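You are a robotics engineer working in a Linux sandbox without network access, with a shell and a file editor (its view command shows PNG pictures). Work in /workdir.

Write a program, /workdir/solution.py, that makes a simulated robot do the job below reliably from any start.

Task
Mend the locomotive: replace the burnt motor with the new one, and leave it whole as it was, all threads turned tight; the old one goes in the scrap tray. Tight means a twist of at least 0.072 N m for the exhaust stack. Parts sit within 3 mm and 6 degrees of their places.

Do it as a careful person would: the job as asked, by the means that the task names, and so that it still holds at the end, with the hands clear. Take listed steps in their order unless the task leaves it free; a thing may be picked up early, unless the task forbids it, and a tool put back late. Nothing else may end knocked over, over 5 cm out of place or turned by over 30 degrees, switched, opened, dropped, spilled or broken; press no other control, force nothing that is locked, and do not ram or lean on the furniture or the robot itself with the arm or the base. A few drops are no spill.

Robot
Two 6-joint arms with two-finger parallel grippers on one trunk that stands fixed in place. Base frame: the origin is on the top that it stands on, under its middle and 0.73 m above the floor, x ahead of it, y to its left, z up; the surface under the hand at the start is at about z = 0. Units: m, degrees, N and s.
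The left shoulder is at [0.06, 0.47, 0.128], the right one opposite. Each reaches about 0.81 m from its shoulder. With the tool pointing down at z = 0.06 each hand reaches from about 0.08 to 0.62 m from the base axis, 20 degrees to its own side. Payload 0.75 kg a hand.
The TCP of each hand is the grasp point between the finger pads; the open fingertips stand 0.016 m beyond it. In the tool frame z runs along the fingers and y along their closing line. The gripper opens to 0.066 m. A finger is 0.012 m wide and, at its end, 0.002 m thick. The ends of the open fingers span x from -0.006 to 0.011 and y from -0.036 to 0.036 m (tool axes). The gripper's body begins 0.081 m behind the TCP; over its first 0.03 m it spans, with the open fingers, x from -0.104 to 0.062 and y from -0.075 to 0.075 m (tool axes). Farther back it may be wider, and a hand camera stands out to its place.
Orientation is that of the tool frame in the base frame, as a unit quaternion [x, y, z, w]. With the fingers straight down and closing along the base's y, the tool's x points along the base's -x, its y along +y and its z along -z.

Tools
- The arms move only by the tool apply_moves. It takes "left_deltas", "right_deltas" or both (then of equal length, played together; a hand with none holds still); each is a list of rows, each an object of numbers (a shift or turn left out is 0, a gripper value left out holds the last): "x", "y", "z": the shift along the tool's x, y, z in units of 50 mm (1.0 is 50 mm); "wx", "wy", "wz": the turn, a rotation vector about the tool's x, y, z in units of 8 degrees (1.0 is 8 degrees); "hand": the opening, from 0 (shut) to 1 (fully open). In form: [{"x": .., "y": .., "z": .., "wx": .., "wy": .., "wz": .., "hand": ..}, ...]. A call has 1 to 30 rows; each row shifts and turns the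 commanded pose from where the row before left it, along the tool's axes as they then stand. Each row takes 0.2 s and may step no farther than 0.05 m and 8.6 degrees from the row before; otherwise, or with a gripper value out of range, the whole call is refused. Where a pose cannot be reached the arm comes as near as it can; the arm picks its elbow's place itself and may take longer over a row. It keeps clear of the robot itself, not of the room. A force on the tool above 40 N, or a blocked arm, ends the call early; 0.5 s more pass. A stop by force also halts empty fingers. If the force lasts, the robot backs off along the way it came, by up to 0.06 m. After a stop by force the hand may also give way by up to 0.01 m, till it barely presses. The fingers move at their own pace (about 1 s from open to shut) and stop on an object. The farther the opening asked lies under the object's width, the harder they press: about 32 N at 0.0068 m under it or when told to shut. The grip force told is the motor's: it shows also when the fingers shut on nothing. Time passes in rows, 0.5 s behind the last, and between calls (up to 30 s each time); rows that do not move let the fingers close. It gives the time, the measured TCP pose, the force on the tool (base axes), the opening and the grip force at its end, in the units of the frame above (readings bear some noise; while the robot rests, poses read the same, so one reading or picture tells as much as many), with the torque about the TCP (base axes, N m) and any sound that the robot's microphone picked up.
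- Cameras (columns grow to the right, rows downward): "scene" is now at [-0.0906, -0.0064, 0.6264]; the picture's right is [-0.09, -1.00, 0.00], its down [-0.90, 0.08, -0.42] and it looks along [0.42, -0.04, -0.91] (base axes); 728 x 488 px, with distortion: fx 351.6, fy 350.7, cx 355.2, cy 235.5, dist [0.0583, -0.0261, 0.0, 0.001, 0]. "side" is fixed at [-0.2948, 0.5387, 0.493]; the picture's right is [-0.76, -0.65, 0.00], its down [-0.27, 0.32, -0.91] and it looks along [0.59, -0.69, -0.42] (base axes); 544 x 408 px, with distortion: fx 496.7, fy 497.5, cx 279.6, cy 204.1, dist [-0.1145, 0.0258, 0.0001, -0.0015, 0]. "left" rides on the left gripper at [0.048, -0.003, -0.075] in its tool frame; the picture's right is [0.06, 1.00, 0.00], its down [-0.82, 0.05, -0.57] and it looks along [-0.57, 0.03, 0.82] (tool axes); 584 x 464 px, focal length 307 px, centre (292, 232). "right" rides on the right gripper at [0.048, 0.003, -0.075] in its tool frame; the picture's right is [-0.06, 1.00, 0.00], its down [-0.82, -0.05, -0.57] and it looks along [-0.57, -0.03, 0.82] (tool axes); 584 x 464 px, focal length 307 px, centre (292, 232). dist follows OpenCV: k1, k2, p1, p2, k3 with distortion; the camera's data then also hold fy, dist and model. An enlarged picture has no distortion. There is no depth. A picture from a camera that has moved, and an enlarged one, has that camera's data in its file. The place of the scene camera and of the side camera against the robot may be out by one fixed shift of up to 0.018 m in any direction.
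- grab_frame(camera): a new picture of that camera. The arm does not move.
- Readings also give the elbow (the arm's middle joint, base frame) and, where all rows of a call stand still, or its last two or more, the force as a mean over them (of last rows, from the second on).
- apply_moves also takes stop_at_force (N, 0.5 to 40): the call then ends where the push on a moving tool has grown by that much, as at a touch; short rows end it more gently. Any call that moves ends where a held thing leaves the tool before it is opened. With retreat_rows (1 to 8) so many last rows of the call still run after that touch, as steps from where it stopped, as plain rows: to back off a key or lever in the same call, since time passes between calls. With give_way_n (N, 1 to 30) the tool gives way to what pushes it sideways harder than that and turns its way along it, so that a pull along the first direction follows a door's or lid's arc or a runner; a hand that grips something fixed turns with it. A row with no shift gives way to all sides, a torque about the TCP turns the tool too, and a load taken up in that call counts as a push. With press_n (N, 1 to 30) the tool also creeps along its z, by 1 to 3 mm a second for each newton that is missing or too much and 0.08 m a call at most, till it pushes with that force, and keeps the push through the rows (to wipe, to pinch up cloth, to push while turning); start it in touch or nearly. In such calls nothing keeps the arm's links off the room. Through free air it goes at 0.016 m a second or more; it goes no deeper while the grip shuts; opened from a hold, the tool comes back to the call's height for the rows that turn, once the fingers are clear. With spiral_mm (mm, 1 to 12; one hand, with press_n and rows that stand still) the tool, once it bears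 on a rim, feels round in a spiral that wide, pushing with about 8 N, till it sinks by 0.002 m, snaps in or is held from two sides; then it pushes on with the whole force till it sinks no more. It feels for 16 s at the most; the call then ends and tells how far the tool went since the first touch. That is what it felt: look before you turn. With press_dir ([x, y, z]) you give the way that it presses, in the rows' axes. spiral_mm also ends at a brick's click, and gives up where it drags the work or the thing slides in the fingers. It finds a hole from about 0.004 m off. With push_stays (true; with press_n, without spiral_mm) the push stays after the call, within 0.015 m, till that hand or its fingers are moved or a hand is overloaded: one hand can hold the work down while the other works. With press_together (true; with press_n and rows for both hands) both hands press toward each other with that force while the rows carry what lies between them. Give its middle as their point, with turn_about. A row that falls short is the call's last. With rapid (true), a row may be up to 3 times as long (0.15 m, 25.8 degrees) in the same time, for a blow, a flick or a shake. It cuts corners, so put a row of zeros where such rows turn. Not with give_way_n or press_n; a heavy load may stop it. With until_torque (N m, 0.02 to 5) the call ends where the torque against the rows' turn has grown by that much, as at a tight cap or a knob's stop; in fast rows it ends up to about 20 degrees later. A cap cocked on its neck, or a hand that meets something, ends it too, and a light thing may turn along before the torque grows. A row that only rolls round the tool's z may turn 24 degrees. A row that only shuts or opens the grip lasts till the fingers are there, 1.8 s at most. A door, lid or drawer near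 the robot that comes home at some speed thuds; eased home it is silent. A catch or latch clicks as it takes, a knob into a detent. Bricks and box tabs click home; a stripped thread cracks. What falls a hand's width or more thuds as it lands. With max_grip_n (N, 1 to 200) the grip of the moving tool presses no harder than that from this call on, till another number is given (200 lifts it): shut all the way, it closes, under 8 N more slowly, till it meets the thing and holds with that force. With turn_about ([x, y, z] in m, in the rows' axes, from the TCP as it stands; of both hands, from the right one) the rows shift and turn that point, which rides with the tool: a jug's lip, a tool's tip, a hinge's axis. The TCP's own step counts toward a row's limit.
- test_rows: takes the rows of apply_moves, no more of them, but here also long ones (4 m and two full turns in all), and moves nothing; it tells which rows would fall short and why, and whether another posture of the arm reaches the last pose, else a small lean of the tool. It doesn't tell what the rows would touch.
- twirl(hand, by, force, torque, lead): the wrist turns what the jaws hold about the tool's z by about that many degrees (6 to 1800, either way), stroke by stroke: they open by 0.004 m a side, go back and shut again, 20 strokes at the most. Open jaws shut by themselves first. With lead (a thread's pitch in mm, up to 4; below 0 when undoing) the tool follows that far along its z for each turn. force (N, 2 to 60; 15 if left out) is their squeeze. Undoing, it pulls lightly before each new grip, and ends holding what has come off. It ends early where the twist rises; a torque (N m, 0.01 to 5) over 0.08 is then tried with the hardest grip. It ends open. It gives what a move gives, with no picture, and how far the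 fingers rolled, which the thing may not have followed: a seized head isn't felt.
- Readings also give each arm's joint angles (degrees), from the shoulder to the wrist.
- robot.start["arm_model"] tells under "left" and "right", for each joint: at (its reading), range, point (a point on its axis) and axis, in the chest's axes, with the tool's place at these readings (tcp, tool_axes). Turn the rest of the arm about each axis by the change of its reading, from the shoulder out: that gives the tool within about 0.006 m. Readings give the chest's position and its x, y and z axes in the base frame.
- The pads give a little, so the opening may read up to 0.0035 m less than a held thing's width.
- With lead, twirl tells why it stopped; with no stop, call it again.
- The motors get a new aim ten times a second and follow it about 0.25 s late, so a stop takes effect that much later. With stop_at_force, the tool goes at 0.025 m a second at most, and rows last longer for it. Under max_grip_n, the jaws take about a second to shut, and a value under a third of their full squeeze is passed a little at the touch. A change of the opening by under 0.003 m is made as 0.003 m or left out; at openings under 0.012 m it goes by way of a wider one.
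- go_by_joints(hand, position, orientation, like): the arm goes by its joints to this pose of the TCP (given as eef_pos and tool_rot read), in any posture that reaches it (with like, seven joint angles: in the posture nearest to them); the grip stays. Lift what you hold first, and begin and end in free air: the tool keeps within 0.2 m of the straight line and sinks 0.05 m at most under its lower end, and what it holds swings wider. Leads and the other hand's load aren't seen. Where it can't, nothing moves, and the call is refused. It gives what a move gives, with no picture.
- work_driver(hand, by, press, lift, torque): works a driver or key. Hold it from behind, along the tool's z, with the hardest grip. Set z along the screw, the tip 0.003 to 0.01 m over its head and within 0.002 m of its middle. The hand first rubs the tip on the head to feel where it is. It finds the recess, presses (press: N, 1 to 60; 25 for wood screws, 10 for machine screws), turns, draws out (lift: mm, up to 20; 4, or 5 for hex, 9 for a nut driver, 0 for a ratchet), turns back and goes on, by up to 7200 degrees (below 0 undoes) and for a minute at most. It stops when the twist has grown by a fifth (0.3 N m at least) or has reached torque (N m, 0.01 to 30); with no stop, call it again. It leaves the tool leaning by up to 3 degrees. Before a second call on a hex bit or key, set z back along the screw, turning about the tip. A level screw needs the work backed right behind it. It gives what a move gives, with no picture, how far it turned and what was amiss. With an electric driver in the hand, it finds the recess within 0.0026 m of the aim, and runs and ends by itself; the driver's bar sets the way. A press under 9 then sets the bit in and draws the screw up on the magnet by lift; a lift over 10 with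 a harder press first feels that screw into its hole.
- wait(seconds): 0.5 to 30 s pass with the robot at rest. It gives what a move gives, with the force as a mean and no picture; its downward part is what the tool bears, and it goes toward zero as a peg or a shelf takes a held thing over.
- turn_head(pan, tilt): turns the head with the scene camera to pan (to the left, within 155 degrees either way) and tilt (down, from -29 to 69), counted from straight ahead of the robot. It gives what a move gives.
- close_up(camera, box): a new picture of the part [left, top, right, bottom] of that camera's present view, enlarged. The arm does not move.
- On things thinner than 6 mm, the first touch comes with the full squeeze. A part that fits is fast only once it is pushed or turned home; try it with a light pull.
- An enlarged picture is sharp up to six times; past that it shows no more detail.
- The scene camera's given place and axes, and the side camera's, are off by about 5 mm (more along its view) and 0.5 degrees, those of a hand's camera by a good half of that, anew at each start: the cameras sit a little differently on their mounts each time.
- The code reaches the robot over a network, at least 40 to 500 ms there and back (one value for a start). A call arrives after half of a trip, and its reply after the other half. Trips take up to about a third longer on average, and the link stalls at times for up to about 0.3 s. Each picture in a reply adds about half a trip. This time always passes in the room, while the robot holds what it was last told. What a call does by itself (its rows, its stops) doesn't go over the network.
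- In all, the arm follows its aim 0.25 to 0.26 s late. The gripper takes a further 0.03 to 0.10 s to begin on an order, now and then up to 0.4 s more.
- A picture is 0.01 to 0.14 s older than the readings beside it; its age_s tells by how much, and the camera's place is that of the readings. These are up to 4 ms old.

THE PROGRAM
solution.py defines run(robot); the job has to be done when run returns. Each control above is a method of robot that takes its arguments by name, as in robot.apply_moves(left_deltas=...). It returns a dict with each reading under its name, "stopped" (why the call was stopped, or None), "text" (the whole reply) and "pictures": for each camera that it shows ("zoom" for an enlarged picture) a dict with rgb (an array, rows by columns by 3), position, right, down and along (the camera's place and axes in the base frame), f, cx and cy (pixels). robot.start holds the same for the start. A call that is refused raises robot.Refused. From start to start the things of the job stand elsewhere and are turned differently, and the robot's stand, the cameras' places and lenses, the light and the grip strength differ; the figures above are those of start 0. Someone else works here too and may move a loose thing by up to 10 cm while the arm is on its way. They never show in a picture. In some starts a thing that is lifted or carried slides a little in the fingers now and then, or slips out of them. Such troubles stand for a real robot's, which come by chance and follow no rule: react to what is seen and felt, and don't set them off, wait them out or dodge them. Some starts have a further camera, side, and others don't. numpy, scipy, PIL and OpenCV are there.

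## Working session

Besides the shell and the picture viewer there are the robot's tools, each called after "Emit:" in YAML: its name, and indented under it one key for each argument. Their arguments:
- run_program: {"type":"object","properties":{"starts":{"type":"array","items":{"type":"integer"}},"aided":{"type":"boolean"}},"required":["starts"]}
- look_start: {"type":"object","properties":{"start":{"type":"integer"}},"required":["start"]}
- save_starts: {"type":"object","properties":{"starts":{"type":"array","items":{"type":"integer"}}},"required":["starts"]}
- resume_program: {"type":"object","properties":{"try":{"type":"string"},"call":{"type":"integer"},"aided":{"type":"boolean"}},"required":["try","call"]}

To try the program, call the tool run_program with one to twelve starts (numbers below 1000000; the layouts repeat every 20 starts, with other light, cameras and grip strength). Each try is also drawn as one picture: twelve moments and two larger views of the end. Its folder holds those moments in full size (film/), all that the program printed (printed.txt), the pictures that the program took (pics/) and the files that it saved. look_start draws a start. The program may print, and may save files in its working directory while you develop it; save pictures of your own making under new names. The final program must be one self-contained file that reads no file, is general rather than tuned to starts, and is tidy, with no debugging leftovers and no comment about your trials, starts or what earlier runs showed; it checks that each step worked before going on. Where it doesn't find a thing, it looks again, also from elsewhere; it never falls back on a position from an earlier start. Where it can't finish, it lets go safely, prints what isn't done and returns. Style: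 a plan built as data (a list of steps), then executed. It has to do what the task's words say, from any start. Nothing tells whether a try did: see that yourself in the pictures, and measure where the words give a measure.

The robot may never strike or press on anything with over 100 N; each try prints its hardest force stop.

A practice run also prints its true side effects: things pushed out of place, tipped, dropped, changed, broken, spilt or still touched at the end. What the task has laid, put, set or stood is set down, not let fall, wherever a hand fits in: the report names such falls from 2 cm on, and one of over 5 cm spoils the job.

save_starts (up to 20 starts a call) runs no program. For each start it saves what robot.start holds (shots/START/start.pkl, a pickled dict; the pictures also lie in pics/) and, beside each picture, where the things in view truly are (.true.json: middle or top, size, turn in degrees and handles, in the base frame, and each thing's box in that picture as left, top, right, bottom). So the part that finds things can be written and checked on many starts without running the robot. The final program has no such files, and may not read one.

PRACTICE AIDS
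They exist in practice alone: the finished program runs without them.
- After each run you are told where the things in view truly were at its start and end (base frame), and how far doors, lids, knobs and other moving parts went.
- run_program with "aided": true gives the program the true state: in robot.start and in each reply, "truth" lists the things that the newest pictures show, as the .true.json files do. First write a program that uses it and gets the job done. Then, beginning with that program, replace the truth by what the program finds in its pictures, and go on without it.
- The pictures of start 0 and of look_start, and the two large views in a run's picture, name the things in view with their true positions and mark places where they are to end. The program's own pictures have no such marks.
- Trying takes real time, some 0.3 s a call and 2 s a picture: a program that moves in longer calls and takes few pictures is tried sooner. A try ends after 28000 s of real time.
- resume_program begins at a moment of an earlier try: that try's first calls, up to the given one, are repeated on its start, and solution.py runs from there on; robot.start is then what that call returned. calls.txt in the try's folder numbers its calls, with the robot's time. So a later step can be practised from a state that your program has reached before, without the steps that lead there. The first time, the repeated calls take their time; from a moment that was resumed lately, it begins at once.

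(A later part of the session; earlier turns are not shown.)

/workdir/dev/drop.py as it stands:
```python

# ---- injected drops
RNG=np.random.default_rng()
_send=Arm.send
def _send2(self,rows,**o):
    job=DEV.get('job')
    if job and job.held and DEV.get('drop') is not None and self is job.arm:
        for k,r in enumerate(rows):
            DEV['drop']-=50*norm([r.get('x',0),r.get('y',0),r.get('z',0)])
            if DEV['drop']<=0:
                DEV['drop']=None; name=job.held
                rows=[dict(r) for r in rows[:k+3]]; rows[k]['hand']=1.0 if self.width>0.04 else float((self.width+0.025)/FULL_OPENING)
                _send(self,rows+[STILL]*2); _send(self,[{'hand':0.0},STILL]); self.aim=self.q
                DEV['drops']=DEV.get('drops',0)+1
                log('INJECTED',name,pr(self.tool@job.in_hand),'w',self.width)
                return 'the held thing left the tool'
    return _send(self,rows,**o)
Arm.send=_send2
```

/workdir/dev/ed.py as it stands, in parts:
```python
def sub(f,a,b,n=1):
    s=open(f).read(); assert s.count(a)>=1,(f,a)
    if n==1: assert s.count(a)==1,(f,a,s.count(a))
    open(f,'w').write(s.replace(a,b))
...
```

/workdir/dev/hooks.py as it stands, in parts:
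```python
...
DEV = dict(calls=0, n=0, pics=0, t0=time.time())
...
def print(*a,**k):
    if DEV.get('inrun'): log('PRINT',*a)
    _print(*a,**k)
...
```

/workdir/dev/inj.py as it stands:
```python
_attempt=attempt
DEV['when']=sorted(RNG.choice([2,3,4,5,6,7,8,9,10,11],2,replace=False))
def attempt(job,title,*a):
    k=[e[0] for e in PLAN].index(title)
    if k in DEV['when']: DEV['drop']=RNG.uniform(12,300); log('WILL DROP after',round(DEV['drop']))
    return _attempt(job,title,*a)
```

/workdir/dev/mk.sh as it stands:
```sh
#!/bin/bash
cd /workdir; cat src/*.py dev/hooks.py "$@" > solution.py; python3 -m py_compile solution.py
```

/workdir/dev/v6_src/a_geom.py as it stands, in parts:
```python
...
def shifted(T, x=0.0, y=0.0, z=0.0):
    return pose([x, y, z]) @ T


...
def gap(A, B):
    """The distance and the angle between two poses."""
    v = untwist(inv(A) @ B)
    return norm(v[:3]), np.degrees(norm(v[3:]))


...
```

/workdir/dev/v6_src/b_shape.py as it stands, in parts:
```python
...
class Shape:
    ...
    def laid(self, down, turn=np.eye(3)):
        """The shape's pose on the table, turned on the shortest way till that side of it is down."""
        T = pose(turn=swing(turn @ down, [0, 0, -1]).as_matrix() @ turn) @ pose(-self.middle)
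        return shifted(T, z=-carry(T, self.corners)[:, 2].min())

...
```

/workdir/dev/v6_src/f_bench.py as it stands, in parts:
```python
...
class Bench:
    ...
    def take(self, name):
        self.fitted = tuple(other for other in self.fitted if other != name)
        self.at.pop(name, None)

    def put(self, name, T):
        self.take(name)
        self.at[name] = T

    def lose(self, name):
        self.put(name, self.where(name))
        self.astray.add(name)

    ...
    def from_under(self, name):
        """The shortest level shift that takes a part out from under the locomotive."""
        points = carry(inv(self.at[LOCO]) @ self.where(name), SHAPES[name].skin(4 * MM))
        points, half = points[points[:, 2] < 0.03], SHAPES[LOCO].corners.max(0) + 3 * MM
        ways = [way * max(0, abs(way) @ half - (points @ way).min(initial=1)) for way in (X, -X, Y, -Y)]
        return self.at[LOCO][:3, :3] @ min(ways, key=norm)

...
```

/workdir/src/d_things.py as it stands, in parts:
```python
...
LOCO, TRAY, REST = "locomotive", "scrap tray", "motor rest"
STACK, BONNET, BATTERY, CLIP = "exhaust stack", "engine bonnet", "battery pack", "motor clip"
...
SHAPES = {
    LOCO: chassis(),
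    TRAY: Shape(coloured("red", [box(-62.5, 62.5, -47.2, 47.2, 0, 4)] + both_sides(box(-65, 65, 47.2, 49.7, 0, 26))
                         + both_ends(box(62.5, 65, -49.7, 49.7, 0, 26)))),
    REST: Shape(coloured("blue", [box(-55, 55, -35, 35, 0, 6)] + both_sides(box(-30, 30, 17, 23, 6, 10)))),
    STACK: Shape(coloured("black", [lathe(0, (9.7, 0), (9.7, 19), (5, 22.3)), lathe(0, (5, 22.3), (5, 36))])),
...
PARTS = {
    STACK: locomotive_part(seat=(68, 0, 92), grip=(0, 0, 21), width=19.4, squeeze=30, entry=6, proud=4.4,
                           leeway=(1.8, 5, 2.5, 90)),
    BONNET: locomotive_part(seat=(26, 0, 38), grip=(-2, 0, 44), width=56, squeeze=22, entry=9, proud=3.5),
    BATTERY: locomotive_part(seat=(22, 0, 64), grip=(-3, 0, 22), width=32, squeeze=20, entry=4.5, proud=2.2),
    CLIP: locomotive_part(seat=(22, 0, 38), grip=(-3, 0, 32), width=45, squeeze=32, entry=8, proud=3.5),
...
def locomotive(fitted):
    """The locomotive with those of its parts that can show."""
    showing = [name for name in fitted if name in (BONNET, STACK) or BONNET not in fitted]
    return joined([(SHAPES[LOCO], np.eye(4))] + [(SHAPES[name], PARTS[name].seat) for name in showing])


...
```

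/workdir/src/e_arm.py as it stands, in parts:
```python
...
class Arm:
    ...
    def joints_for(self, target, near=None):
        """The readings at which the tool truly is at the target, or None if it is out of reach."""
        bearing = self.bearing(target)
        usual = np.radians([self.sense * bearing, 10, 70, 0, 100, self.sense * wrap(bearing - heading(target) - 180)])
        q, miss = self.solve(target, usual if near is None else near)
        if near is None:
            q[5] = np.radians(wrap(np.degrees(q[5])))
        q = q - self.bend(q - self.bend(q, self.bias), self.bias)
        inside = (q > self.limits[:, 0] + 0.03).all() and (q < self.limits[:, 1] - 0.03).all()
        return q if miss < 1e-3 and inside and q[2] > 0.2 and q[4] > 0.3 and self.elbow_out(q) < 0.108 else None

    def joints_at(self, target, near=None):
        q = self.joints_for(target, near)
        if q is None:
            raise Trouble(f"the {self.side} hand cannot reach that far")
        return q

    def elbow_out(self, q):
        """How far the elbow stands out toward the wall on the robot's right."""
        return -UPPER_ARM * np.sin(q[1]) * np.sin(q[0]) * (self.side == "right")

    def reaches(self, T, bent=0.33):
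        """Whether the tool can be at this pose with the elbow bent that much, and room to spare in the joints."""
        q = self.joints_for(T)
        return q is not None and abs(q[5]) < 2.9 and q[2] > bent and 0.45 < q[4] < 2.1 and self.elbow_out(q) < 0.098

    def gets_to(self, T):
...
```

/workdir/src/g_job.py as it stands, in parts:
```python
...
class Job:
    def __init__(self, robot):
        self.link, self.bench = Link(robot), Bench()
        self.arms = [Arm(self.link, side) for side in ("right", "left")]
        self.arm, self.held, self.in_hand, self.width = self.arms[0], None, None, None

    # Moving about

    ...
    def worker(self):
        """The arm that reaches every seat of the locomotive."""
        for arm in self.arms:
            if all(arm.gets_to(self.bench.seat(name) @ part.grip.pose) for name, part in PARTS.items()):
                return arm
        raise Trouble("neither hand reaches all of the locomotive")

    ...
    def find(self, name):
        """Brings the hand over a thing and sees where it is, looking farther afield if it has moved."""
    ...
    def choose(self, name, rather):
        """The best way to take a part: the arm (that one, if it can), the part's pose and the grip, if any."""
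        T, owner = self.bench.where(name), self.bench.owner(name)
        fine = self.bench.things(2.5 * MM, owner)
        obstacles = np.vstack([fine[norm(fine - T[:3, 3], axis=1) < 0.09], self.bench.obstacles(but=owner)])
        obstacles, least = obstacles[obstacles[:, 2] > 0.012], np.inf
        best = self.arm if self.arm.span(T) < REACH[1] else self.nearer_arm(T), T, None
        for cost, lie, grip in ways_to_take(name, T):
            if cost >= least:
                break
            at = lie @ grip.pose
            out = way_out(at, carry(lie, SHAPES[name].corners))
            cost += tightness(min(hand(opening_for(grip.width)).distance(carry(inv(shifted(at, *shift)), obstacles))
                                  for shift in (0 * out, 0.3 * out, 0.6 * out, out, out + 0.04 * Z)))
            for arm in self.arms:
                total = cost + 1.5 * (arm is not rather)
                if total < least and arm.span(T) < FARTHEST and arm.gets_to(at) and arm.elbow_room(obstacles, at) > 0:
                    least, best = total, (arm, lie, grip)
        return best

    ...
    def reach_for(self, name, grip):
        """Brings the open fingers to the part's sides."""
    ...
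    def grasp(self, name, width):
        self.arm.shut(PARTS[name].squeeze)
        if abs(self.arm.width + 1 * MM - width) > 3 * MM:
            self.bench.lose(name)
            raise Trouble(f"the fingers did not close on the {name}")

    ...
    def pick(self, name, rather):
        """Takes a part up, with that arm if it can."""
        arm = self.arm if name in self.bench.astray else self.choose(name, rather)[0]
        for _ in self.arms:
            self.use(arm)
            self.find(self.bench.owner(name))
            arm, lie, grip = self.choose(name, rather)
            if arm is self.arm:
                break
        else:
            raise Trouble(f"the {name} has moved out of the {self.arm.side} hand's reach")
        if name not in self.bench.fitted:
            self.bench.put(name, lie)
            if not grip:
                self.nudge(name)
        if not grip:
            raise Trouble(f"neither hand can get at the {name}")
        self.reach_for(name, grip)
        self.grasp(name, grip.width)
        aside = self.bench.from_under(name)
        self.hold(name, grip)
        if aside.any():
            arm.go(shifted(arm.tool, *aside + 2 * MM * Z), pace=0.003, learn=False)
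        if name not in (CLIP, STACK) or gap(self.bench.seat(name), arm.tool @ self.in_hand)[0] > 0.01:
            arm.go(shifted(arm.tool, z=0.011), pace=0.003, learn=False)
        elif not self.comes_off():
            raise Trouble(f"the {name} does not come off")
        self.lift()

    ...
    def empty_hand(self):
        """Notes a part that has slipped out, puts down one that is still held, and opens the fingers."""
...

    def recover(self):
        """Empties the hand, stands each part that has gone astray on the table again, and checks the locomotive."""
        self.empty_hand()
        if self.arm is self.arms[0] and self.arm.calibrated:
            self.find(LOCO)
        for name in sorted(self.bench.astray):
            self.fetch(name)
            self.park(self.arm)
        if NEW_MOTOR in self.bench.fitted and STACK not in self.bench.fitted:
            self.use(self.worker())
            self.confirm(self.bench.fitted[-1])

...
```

```bash
cd /workdir; rm -rf dev/v7_src; cp -r src dev/v7_src; cd dev; cat ed.py; python3 - <<'E'
from ed import *
sub(E,'''        return q if miss < 1e-3 and inside and q[2] > 0.2 and q[4] > 0.3 and self.elbow_out(q) < 0.108 else None
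''','''        return q if miss < 1e-3 and inside and 0.2 < q[2] < 2.73 and q[4] > 0.3 and self.elbow_out(q) < 0.108 else None
''')
sub(E,'''        return q is not None and abs(q[5]) < 2.9 and q[2] > bent and 0.45 < q[4] < 2.1 and self.elbow_out(q) < 0.098
''','''        if q is None:
            return False
        return bent < q[2] < 2.63 and 0.45 < q[4] < 2.1 and abs(q[5]) < 2.9 and self.elbow_out(q) < 0.098
''')
sub(G,'''        self.arm, self.held, self.in_hand, self.width = self.arms[0], None, None, None
''','''        self.arm, self.held, self.in_hand, self.width = self.arms[0], None, None, None
        self.missed = []
''')
sub(G,'''        """The best way to take a part: the arm (that one, if it can), the part's pose and the grip, if any."""
''','''        """The best way to take a part: the arm (that one, if it can), the part's pose and the grip, if any.
        A way that has just missed a lost part counts for less."""
''')
sub(G,'''            for arm in self.arms:
                total = cost + 1.5 * (arm is not rather)
''','''            cost += 1.5 * sum(gap(at, before)[1] < 20 for before in self.missed)
            for arm in self.arms:
                total = cost + 1.5 * (arm is not rather)
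''')
sub(G,'''        self.reach_for(name, grip)
        self.grasp(name, grip.width)
        aside = self.bench.from_under(name)
''','''        if name in self.bench.astray:
            self.missed.append(lie @ grip.pose)
        self.reach_for(name, grip)
        self.grasp(name, grip.width)
        self.missed, aside = [], self.bench.from_under(name)
''')
sub(G,'''    def recover(self):
        """Empties the hand, stands each part that has gone astray on the table again, and checks the locomotive."""
        self.empty_hand()
        if self.arm is self.arms[0] and self.arm.calibrated:
            self.find(LOCO)
''','''    def find_locomotive(self):
        """Sees whether the locomotive has moved; a lost part may lie on it and hide too much of it to tell."""
        places = dict(self.bench.at)
        try:
            self.find(LOCO)
        except Trouble:
            if not self.bench.astray:
                raise
            self.bench.at = places

    def recover(self):
        """Empties the hand, stands each part that has gone astray on the table again, and checks the locomotive."""
        self.empty_hand()
        if self.arm is self.arms[0] and self.arm.calibrated:
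            self.find_locomotive()
''')
E
cd ..; diff -r dev/v7_src src; awk 'length>120' src/*.py; cat runs/042_start56/calls.txt | sed -n 120,134p
```

```text
def sub(f,a,b,n=1):
    s=open(f).read(); assert s.count(a)>=1,(f,a)
    if n==1: assert s.count(a)==1,(f,a,s.count(a))
    open(f,'w').write(s.replace(a,b))
def between(f,a,b,new):
    s=open(f).read(); assert s.count(a)==1,(f,a,s.count(a)); i=s.index(a); j=s.index(b,i) if b else len(s)
    open(f,'w').write(s[:i]+new+s[j:])
A,B,C,D,E,F,G=['/workdir/src/'+n for n in 'a_geom.py b_shape.py c_vision.py d_things.py e_arm.py f_bench.py g_job.py'.split()]
diff -r dev/v7_src/e_arm.py src/e_arm.py
130c130
<         return q if miss < 1e-3 and inside and q[2] > 0.2 and q[4] > 0.3 and self.elbow_out(q) < 0.108 else None
---
>         return q if miss < 1e-3 and inside and 0.2 < q[2] < 2.73 and q[4] > 0.3 and self.elbow_out(q) < 0.108 else None
145c145,147
<         return q is not None and abs(q[5]) < 2.9 and q[2] > bent and 0.45 < q[4] < 2.1 and self.elbow_out(q) < 0.098
---
>         if q is None:
>             return False
>         return bent < q[2] < 2.63 and 0.45 < q[4] < 2.1 and abs(q[5]) < 2.9 and self.elbow_out(q) < 0.098
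diff -r dev/v7_src/g_job.py src/g_job.py
18a19
>         self.missed = []
314c315,316
<         """The best way to take a part: the arm (that one, if it can), the part's pose and the grip, if any."""
---
>         """The best way to take a part: the arm (that one, if it can), the part's pose and the grip, if any.
>         A way that has just missed a lost part counts for less."""
326a329
>             cost += 1.5 * sum(gap(at, before)[1] < 20 for before in self.missed)
402a406,407
>         if name in self.bench.astray:
>             self.missed.append(lie @ grip.pose)
405c410
<         aside = self.bench.from_under(name)
---
>         self.missed, aside = [], self.bench.from_under(name)
662a668,677
>     def find_locomotive(self):
>         """Sees whether the locomotive has moved; a lost part may lie on it and hide too much of it to tell."""
>         places = dict(self.bench.at)
>         try:
>             self.find(LOCO)
>         except Trouble:
>             if not self.bench.astray:
>                 raise
>             self.bench.at = places
> 
667c682
<             self.find(LOCO)
---
>             self.find_locomotive()
120 268.7 s apply_moves
121 268.9 s close_up
122 273.1 s apply_moves
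123 273.9 s apply_moves
124 275.4 s apply_moves
125 277.9 s apply_moves
126 280.2 s apply_moves
127 280.4 s grab_frame
128 285.3 s apply_moves
129 287.0 s wait
130 288.1 s apply_moves
131 289.1 s apply_moves
132 290.2 s apply_moves
133 292.1 s apply_moves
134 292.3 s close_up
```

```bash
cd /workdir; sed -n '126p;128p' runs/042_start56/calls.txt; sed -n '124,128p' runs/042_start54/calls.txt; sed -n '136,141p' runs/042_start58/calls.txt; cat > dev/r2.py <<'E'

# ---- resume in the middle of a step
def held_again(name):
    def f(job):
        job.held,job.in_hand,job.width=name,inv(PARTS[name].grip.pose),PARTS[name].grip.width; job.bench.take(name)
    return f
def lost_at(name,T):
    def f(job):
        job.bench.put(name,T); job.bench.lose(name)
    return f
CASES={56:('042_start56',3,held_again(BONNET),3),54:('042_start54',3,held_again(BONNET),3),
       58:('042_start58',2,lost_at(STACK,shifted(SHAPES[STACK].laid(X),0.185,-0.275)),2)}
_load=load_state
def load_state(robot,folder,k):
    job=_load(robot,folder,k); job.arm.aim=job.arm.q; DEV['job']=job
    DEV['fix'](job)
    try: job.recover()
    except Trouble as t:
        print('first recover',t); job.recover()
    return job
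_run=run
def run(robot):
    t=robot.start['time_s']
    folder,k,DEV['fix'],DEV['last']=CASES[58 if t>400 else 56 if abs(t-285.3)<1.5 else 54]
    DEV['resume']=(folder,k)
    _run(robot)
E
dev/mk.sh dev/r2.py
```

```text
126 280.2 s apply_moves
128 285.3 s apply_moves
124 288.4 s grab_frame
125 293.4 s apply_moves
126 296.5 s apply_moves
127 298.3 s wait
128 299.4 s apply_moves
136 443.3 s apply_moves
137 444.4 s apply_moves
138 445.6 s apply_moves
139 448.3 s apply_moves
140 451.9 s apply_moves
141 452.2 s close_up
```

Emit:
resume_program:
  try: "042_start56"
  call: 128
  aided: true

```text
start 56: the program ran to its end; ended at 465 s after 59 calls; force stops 0; side effects: none; picture: runs/043_start56/film.png
truly, at the start (base frame, m): diesel locomotive middle [0.287, -0.037, 0.056], turned -122.0 degrees; new motor middle [0.206, 0.227, 0.017], turned -90.0 degrees; engine bonnet middle [0.273, -0.059, 0.065], turned -122.0 degrees; exhaust stack middle [0.25, -0.094, 0.11], turned -122.0 degrees; scrap tray top [0.213, -0.328, 0.004], turned -110.0 degrees; locomotive leaflet middle [0.506, 0.027, 0.133], turned -93.0 degrees; motor rest middle [0.206, 0.22, 0.005], turned -90.0 degrees; scrap tray middle [0.213, -0.328, 0.013], turned -110.0 degrees
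truly, at the end (base frame, m): diesel locomotive middle [0.286, -0.038, 0.056], turned -122.0 degrees; new motor middle [0.152, 0.015, 0.011], turned -60.0 degrees; battery pack middle [0.274, -0.056, 0.072], turned -122.0 degrees; engine bonnet middle [0.335, -0.224, 0.027], turned -60.0 degrees; motor clip middle [0.274, -0.057, 0.053], turned -122.0 degrees; exhaust stack middle [0.141, -0.155, 0.018], turned 165.0 degrees; burnt motor middle [0.278, -0.05, 0.049], turned -122.0 degrees; scrap tray top [0.213, -0.328, 0.004], turned -110.0 degrees; scrap tray middle [0.213, -0.328, 0.013], turned -110.0 degrees; locomotive leaflet middle [0.506, 0.027, 0.133], turned -93.0 degrees; motor rest middle [0.206, 0.22, 0.005], turned -90.0 degrees
```

Emit:
resume_program:
  try: "042_start54"
  call: 126
  aided: true

```text
start 54: the program ran to its end; ended at 427 s after 40 calls; force stops 0; side effects: none; picture: runs/044_start54/film.png
truly, at the start (base frame, m): diesel locomotive middle [0.22, 0.0, 0.056], turned -156.0 degrees; new motor middle [0.306, 0.227, 0.017], turned -90.0 degrees; engine bonnet middle [0.197, -0.011, 0.065], turned -156.0 degrees; exhaust stack middle [0.158, -0.028, 0.11], turned -156.0 degrees; scrap tray top [0.301, -0.278, 0.004], turned -85.0 degrees; motor rest middle [0.306, 0.22, 0.005], turned -90.0 degrees; scrap tray middle [0.301, -0.278, 0.013], turned -85.0 degrees; locomotive leaflet middle [0.573, -0.08, 0.133], turned -99.0 degrees
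truly, at the end (base frame, m): diesel locomotive middle [0.22, 0.0, 0.056], turned -155.0 degrees; new motor middle [0.102, 0.101, 0.011], turned -31.0 degrees; battery pack middle [0.2, -0.01, 0.072], turned -155.0 degrees; engine bonnet middle [0.214, -0.133, 0.027], turned -148.0 degrees; motor clip middle [0.2, -0.01, 0.053], turned -155.0 degrees; exhaust stack middle [0.097, -0.137, 0.018], turned 165.0 degrees; scrap tray top [0.301, -0.278, 0.004], turned -85.0 degrees; scrap tray middle [0.301, -0.278, 0.013], turned -85.0 degrees; motor rest middle [0.306, 0.22, 0.005], turned -90.0 degrees; locomotive leaflet middle [0.573, -0.08, 0.133], turned -99.0 degrees
```

Emit:
resume_program:
  try: "042_start58"
  call: 139
  aided: true

```text
start 58: the program ran to its end; ended at 766 s after 103 calls; force stops 1, the hardest at 40 N; side effects: none; picture: runs/045_start58/film.png
truly, at the start (base frame, m): diesel locomotive middle [0.261, -0.096, 0.056], turned -38.0 degrees; new motor middle [0.306, 0.227, 0.017], turned -90.0 degrees; engine bonnet middle [0.281, -0.112, 0.065], turned -38.0 degrees; exhaust stack middle [0.315, -0.138, 0.11], turned -38.0 degrees; scrap tray top [0.345, -0.348, 0.004], turned -107.0 degrees; scrap tray middle [0.345, -0.348, 0.013], turned -107.0 degrees; motor rest middle [0.306, 0.22, 0.005], turned -90.0 degrees; locomotive leaflet middle [0.572, -0.045, 0.133], turned -90.0 degrees
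truly, at the end (base frame, m): diesel locomotive middle [0.261, -0.096, 0.056], turned -37.0 degrees; new motor middle [0.132, 0.054, 0.011], turned -60.0 degrees; engine bonnet middle [0.282, -0.112, 0.065], turned -37.0 degrees; exhaust stack middle [0.15, -0.265, 0.018], turned 167.0 degrees; scrap tray top [0.345, -0.348, 0.004], turned -107.0 degrees; scrap tray middle [0.345, -0.348, 0.013], turned -107.0 degrees; motor rest middle [0.306, 0.22, 0.005], turned -90.0 degrees
first recover the right hand was stopped: stopped in row 11 (right hand): the force on the tool passed its limit at 40 N (the readings are from after the stop); the commanded pose is now the measured one
solution.py:1459: UserWarning: Gimbal lock detected. Setting third angle to zero since it is not possible to uniquely determine all angles.
  best = max(best, self.study(name, lead), key=first)
```

```bash
cd /workdir/runs; cut -c1-240 045_start58/log.txt | grep -v "^\[[0-9]*\]    L0.* l locomot" | head -70; ls 045_start58
```

```text
[37]   recover left
[40]   find left exhaust stack
[40]   hunt left exhaust stack
[41]   find right locomotive
[42] STOPPED apply_moves stopped in row 11 (right hand): the force on the tool passed its limit at 40 N (the readings are from after the stop); the commanded pose is now the measured one
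[42] TEXT apply_moves ['stops so far: 1, the hardest at 40 N', 'stopped in row 11 (right hand): the force on the tool passed its limit at 40 N (the readings are from after the stop); the commanded pose is now the measured one']
[42] PRINT first recover the right hand was stopped: stopped in row 11 (right hand): the force on the tool passed its limit at 40 N (the readings are from after the stop); the commanded pose is now the measured one
[42]   recover right
[43] TEXT wait ['stops so far: 1, the hardest at 40 N']
[44] TEXT apply_moves ['stops so far: 1, the hardest at 40 N']
[45] TEXT apply_moves ['stops so far: 1, the hardest at 40 N']
[46]    L001 l fingers s=1.00 c=1.00 v=1.4 d=[ 0.  -0.  -0.  -0.  -0.2 -0.1] 
[46]   find right locomotive
[47] TEXT apply_moves ['stops so far: 1, the hardest at 40 N']
[49] TEXT apply_moves ['stops so far: 1, the hardest at 40 N']
[50]    calib 0.15 [262.2 -94.6   0.    0.    0.  -39.4] [-0.  -0.1 -0.1  1.1 -0.8 -0.  -0.1 -0.1 -0.   0. ] [ 43.8   3.  -68.2 -34.7   0.   93.6]
[51] TEXT apply_moves ['stops so far: 1, the hardest at 40 N']
[52]    calib 0.35 [260.  -95.1   0.    0.    0.  -37. ] [-0.  -0.3  0.1  1.1 -0.7 -2.3 -0.   0.  -0.2  0. ] [ 43.8   2.7 -68.1 -34.9   0.2  93.5]
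[53] TEXT apply_moves ['stops so far: 1, the hardest at 40 N']
[54]    calib 0.38 [260.  -94.2   0.    0.    0.  -36.1] [ 0.  -0.1 -0.   1.1 -0.6 -3.2 -0.  -0.2 -0.  -0.1] [ 43.7   2.8 -68.1 -34.9   0.1  93.5]
[55] TEXT apply_moves ['stops so far: 1, the hardest at 40 N']
[56]    calib 0.41 [260.6 -94.3   0.    0.    0.  -36.2] [-0.  -0.3  0.1  1.1 -0.8 -3.1  0.  -0.  -0.  -0. ] [ 43.2   2.8 -68.2 -34.8   0.1  93.5]
[56]   find right exhaust stack
[56]   hunt right exhaust stack
[57] TEXT apply_moves ['stops so far: 1, the hardest at 40 N']
[59] TEXT apply_moves ['stops so far: 1, the hardest at 40 N']
[61] TEXT apply_moves ['stops so far: 1, the hardest at 40 N']
[62] TEXT apply_moves ['stops so far: 1, the hardest at 40 N']
[63]   H01 study exhaust stack lead [ 173.9 -273.1    9.7] score 0.82 mid [ 183. -278.    9.] down [-1.    0.    0.03] T[ 182 -280   10]y-1t90 35s
[63]   choose exhaust stack right w 19 pt [ 0.  0. 13.] tool down [-0.  0.  1.] part down [-1.    0.    0.03] rest [-1. -0. -0.] 
[63]   reach_for right exhaust stack
[64] TEXT apply_moves ['stops so far: 1, the hardest at 40 N']
[65]    L007 l stack s=0.76 c=0.99 v=3.2 d=[ 1.  -0.2  0.7  0.6  1.6 -0.4] T[ 182 -280   10]y-1t90
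[66] TEXT apply_moves ['stops so far: 1, the hardest at 40 N']
[67] TEXT apply_moves ['stops so far: 1, the hardest at 40 N']
[67]    settle 1 [ 0.2 -0.2 -1.  -0.1 -0.  -0.3]
[68] TEXT apply_moves ['stops so far: 1, the hardest at 40 N']
[68]    shut 0.0185 32.5
[69] TEXT apply_moves ['stops so far: 1, the hardest at 40 N']
[69]   lift right
[70] TEXT apply_moves ['stops so far: 1, the hardest at 40 N']
[71]    L008 l stack s=0.74 c=0.90 v=2.6 d=[-0.5 -0.  -0.4 -0.2  0.2 -0. ] T[ 182 -279   43]y1t90
[71]    L009 l stack s=0.77 c=0.90 v=2.7 d=[-0.5 -0.1 -0.4 -0.2  0.1 -0. ] T[ 182 -279   43]y1t90
[71]    NOT well held [ 12.6   0.   13.9 179.3  88.2  -0.5]
[71]   park right
[71]   spot [ 170. -230.    0.    0.    0.    0.]
[72] TEXT apply_moves ['stops so far: 1, the hardest at 40 N']
[73] TEXT apply_moves ['stops so far: 1, the hardest at 40 N']
[74] TEXT apply_moves ['stops so far: 1, the hardest at 40 N']
[75] TEXT apply_moves ['stops so far: 1, the hardest at 40 N']
[76] TEXT apply_moves ['stops so far: 1, the hardest at 40 N']
[77] TEXT apply_moves ['stops so far: 1, the hardest at 40 N']
[78] TEXT apply_moves ['stops so far: 1, the hardest at 40 N']
[79] TEXT apply_moves ['stops so far: 1, the hardest at 40 N']
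[79]    lower None 28.7/3 26.4/1 25.1/3 23.2/4 22.8/9 22.8/12
[79]   release right
[80] TEXT apply_moves ['stops so far: 1, the hardest at 40 N']
[81] TEXT apply_moves ['stops so far: 1, the hardest at 40 N']
[82] TEXT apply_moves ['stops so far: 1, the hardest at 40 N']
[82]   find right exhaust stack
[82]   hunt right exhaust stack
[83] TEXT apply_moves ['stops so far: 1, the hardest at 40 N']
[85] TEXT apply_moves ['stops so far: 1, the hardest at 40 N']
[87] TEXT apply_moves ['stops so far: 1, the hardest at 40 N']
[88] TEXT apply_moves ['stops so far: 1, the hardest at 40 N']
[89]   H02 study exhaust stack lead [ 188.  -230.     9.7] score 0.77 mid [ 169. -232.    9.] down [ 0.99 -0.14  0.04] T[ 167 -233   10]y-91t90 38s
[89]   choose exhaust stack right w 19 pt [ 0.  0. 13.] tool down [-0.53  0.12  0.84] part down [0.99 0.12 0.04] rest [-0. -0. -1.] 
[89]   reach_for right exhaust stack
[90] TEXT apply_moves ['stops so far: 1, the hardest at 40 N']
[91] TEXT apply_moves ['stops so far: 1, the hardest at 40 N']
H01_0.pkl
H01_1.pkl
H01_2.pkl
H02_0.pkl
H02_1.pkl
H02_2.pkl
L001.pkl
L002.pkl
L003.pkl
L004.pkl
L005.pkl
L006.pkl
L007.pkl
L008.pkl
L009.pkl
L010.pkl
L011.pkl
L012.pkl
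L013.pkl
L014.pkl
L015.pkl
L016.pkl
S0.pkl
S2.pkl
S3.pkl
calls.txt
film
film.png
log.txt
pics
printed.txt
solution.py
trace.txt
```

```bash
cd /workdir/runs; cut -c1-200 043_start56/log.txt | head -60; echo; cut -c1-200 044_start54/log.txt | head -40
```

```text
[117]   recover right
[119]    shut 0.0 14.7
[121]   find right locomotive
[123]    L001 l locomot s=0.29 c=0.84 v=3.5 BAD d=[1.3 0.6 0.3 0.  0.1 0.2] T[286 -38  56]y-122t0
[124]    L002 s locomot s=0.31 c=0.83 v=3.9 BAD d=[ 283.9  -42.5   -0.2   -0.1    0.5 -124.6] T[286 -38  56]y-122t0
[124]   search right locomotive
[127]    L003 s locomot s=0.56 c=0.76 v=10.8 d=[ 287.3  -38.     8.6   -0.2    0.3 -122.8] T[286 -38  56]y-122t0
[129]    L004 l locomot s=0.27 c=0.83 v=3.5 BAD d=[ 4.1  0.2 -0.6 -0.  -0.1 -1.6] T[286 -38  56]y-122t0
[130]    L005 s locomot s=0.30 c=0.82 v=3.5 BAD d=[ 283.9  -44.7    1.3    0.4    0.1 -124.5] T[286 -38  56]y-122t0
[130]   search right locomotive
[133]    L006 s locomot s=0.56 c=0.73 v=10.6 d=[ 287.3  -38.     8.6   -0.2    0.3 -122.8] T[286 -38  56]y-122t0
[135]    L007 l locomot s=0.30 c=0.82 v=3.7 BAD d=[ 5.6  0.9  0.   0.3  0.5 -1.6] T[286 -38  56]y-122t0
[136]    L008 s locomot s=0.30 c=0.82 v=3.7 BAD d=[ 284.7  -44.     0.5    0.3    0.3 -124.4] T[286 -38  56]y-122t0
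[136]   search right locomotive
[139]    L009 s locomot s=0.57 c=0.73 v=10.6 d=[ 287.3  -38.     8.6   -0.2    0.3 -122.8] T[286 -38  56]y-122t0
[141]    L010 l locomot s=0.28 c=0.82 v=3.7 BAD d=[ 6.8  0.5  1.   0.6  0.2 -1.6] T[286 -38  56]y-122t0
[142]    L011 s locomot s=0.31 c=0.82 v=3.7 BAD d=[ 284.1  -43.9    0.1    0.4    0.2 -124.4] T[286 -38  56]y-122t0
[142]   search right locomotive
[145]    L012 s locomot s=0.56 c=0.73 v=10.6 d=[ 287.3  -38.     8.6   -0.2    0.3 -122.8] T[286 -38  56]y-122t0
[145]   find right engine bonnet
[145]   hunt right engine bonnet
[152]   H01 study engine bonnet lead [283.8 -81.8  68.1] score 0.95 mid [272. -62.  71.] down [-0.09 -0.02 -1.  ] T[272 -57  71]y-123t5 38s
[152]   choose engine bonnet right w 56 pt [ 3. -0. 32.] tool down [-0.09  0.02  1.  ] part down [-0.09 -0.02 -1.  ] rest [-0. -0. -1.] usual
[152]   reach_for right engine bonnet
[154]    L013 l bonnet s=0.90 c=0.98 v=1.8 d=[-0.2  0.6 -0.4  0.1  0.2 -0. ] T[272 -57  71]y-123t5
[156]    settle 1 [ 0.6  0.8 -1.7 -0.  -0.4  0. ]
[157]    shut 0.0553 21.7
[158]   lift right
[160]    L014 l bonnet s=0.90 c=0.95 v=1.7 d=[ 0.8  0.  -0.  -0.1  0.4 -0.1] T[272 -59  90]y-123t7
[160]    L015 l bonnet s=0.90 c=0.95 v=1.7 d=[ 0.8  0.  -0.  -0.1  0.4 -0.1] T[272 -59  90]y-123t7
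[160]   park right
[160]   spot [ 335. -230.    0.    0.    0.  -60.]
[172]    lower None 55.1/1 53.4/1 52.4/2 49.8/0 48.0/2 46.5/3 46.2/4 46.1/7 46.1/9
[172]   release right
[175] === STEP 3 lift off the bonnet sim 464.6 real 563 pics 21
[175] END sim 464.6 real 563 pics 21

[115]   recover right
[117]    shut 0.0 0.0
[119]   find right locomotive
[121]    L001 l locomot s=0.22 c=0.58 v=9.5 BAD d=[ 0.6 -0.3 -0.7 -0.1  0.3  0.8] T[220   0  56]y-155t0
[122]    L002 s locomot s=0.19 c=0.60 v=7.6 BAD d=[277.4  75.7   0.2  -0.1  -0.1 113.1] T[220   0  56]y-155t0
[122]   search right locomotive
[125]    L003 s locomot s=0.40 c=0.67 v=7.0 BAD d=[343.6  57.9   1.2   0.3   0.5  25.1] T[220   0  56]y-155t0
[125]   find right engine bonnet
[125]   hunt right engine bonnet
[132]   H01 study engine bonnet lead [227.5 -72.1   0.1] score 0.95 mid [199. -20.  65.] down [-0.   -0.01 -1.  ] T[196 -11  65]y-155t0 41s
[132]   choose engine bonnet right w 56 pt [ 3. -0. 32.] tool down [-0.    0.01  1.  ] part down [-0.   -0.01 -1.  ] rest [-0. -0. -1.] usual
[132]   reach_for right engine bonnet
[134]    L004 l bonnet s=0.99 c=0.97 v=1.7 d=[-0.5 -1.1  0.1  0.2 -0.1 -0.1] T[196 -11  65]y-155t0
[135]    settle 0 [ 0.1  0.  -0.7  0.1 -0.1 -0.1]
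[136]    shut 0.0554 18.8
[137]   lift right
[139]    L005 l bonnet s=0.90 c=0.97 v=1.7 d=[ 0.9 -0.1  0.1 -0.2  0.3 -0. ] T[196 -12  89]y-155t1
[139]    L006 l bonnet s=0.90 c=0.97 v=1.7 d=[ 0.9 -0.1  0.1 -0.2  0.2 -0. ] T[196 -12  89]y-155t1
[139]   park right
[139]   spot [ 215. -140.    0.    0.    0. -150.]
[151]    lower None 55.5/1 53.3/-0 52.1/2 49.0/0 48.1/2 46.2/2 45.3/3 44.5/6 44.5/8 44.4/12
[151]   release right
[154] === STEP 3 lift off the bonnet sim 426.8 real 552 pics 9
[154] END sim 426.8 real 552 pics 9
```

```bash
cd /workdir; dev/mk.sh dev/drop.py dev/inj.py; tail -5 solution.py; df -h /workdir | tail -1
```

```text
DEV['when']=sorted(RNG.choice([2,3,4,5,6,7,8,9,10,11],2,replace=False))
def attempt(job,title,*a):
    k=[e[0] for e in PLAN].index(title)
    if k in DEV['when']: DEV['drop']=RNG.uniform(12,300); log('WILL DROP after',round(DEV['drop']))
    return _attempt(job,title,*a)
/dev/vda        252G  7.7G   74G  10% /
```

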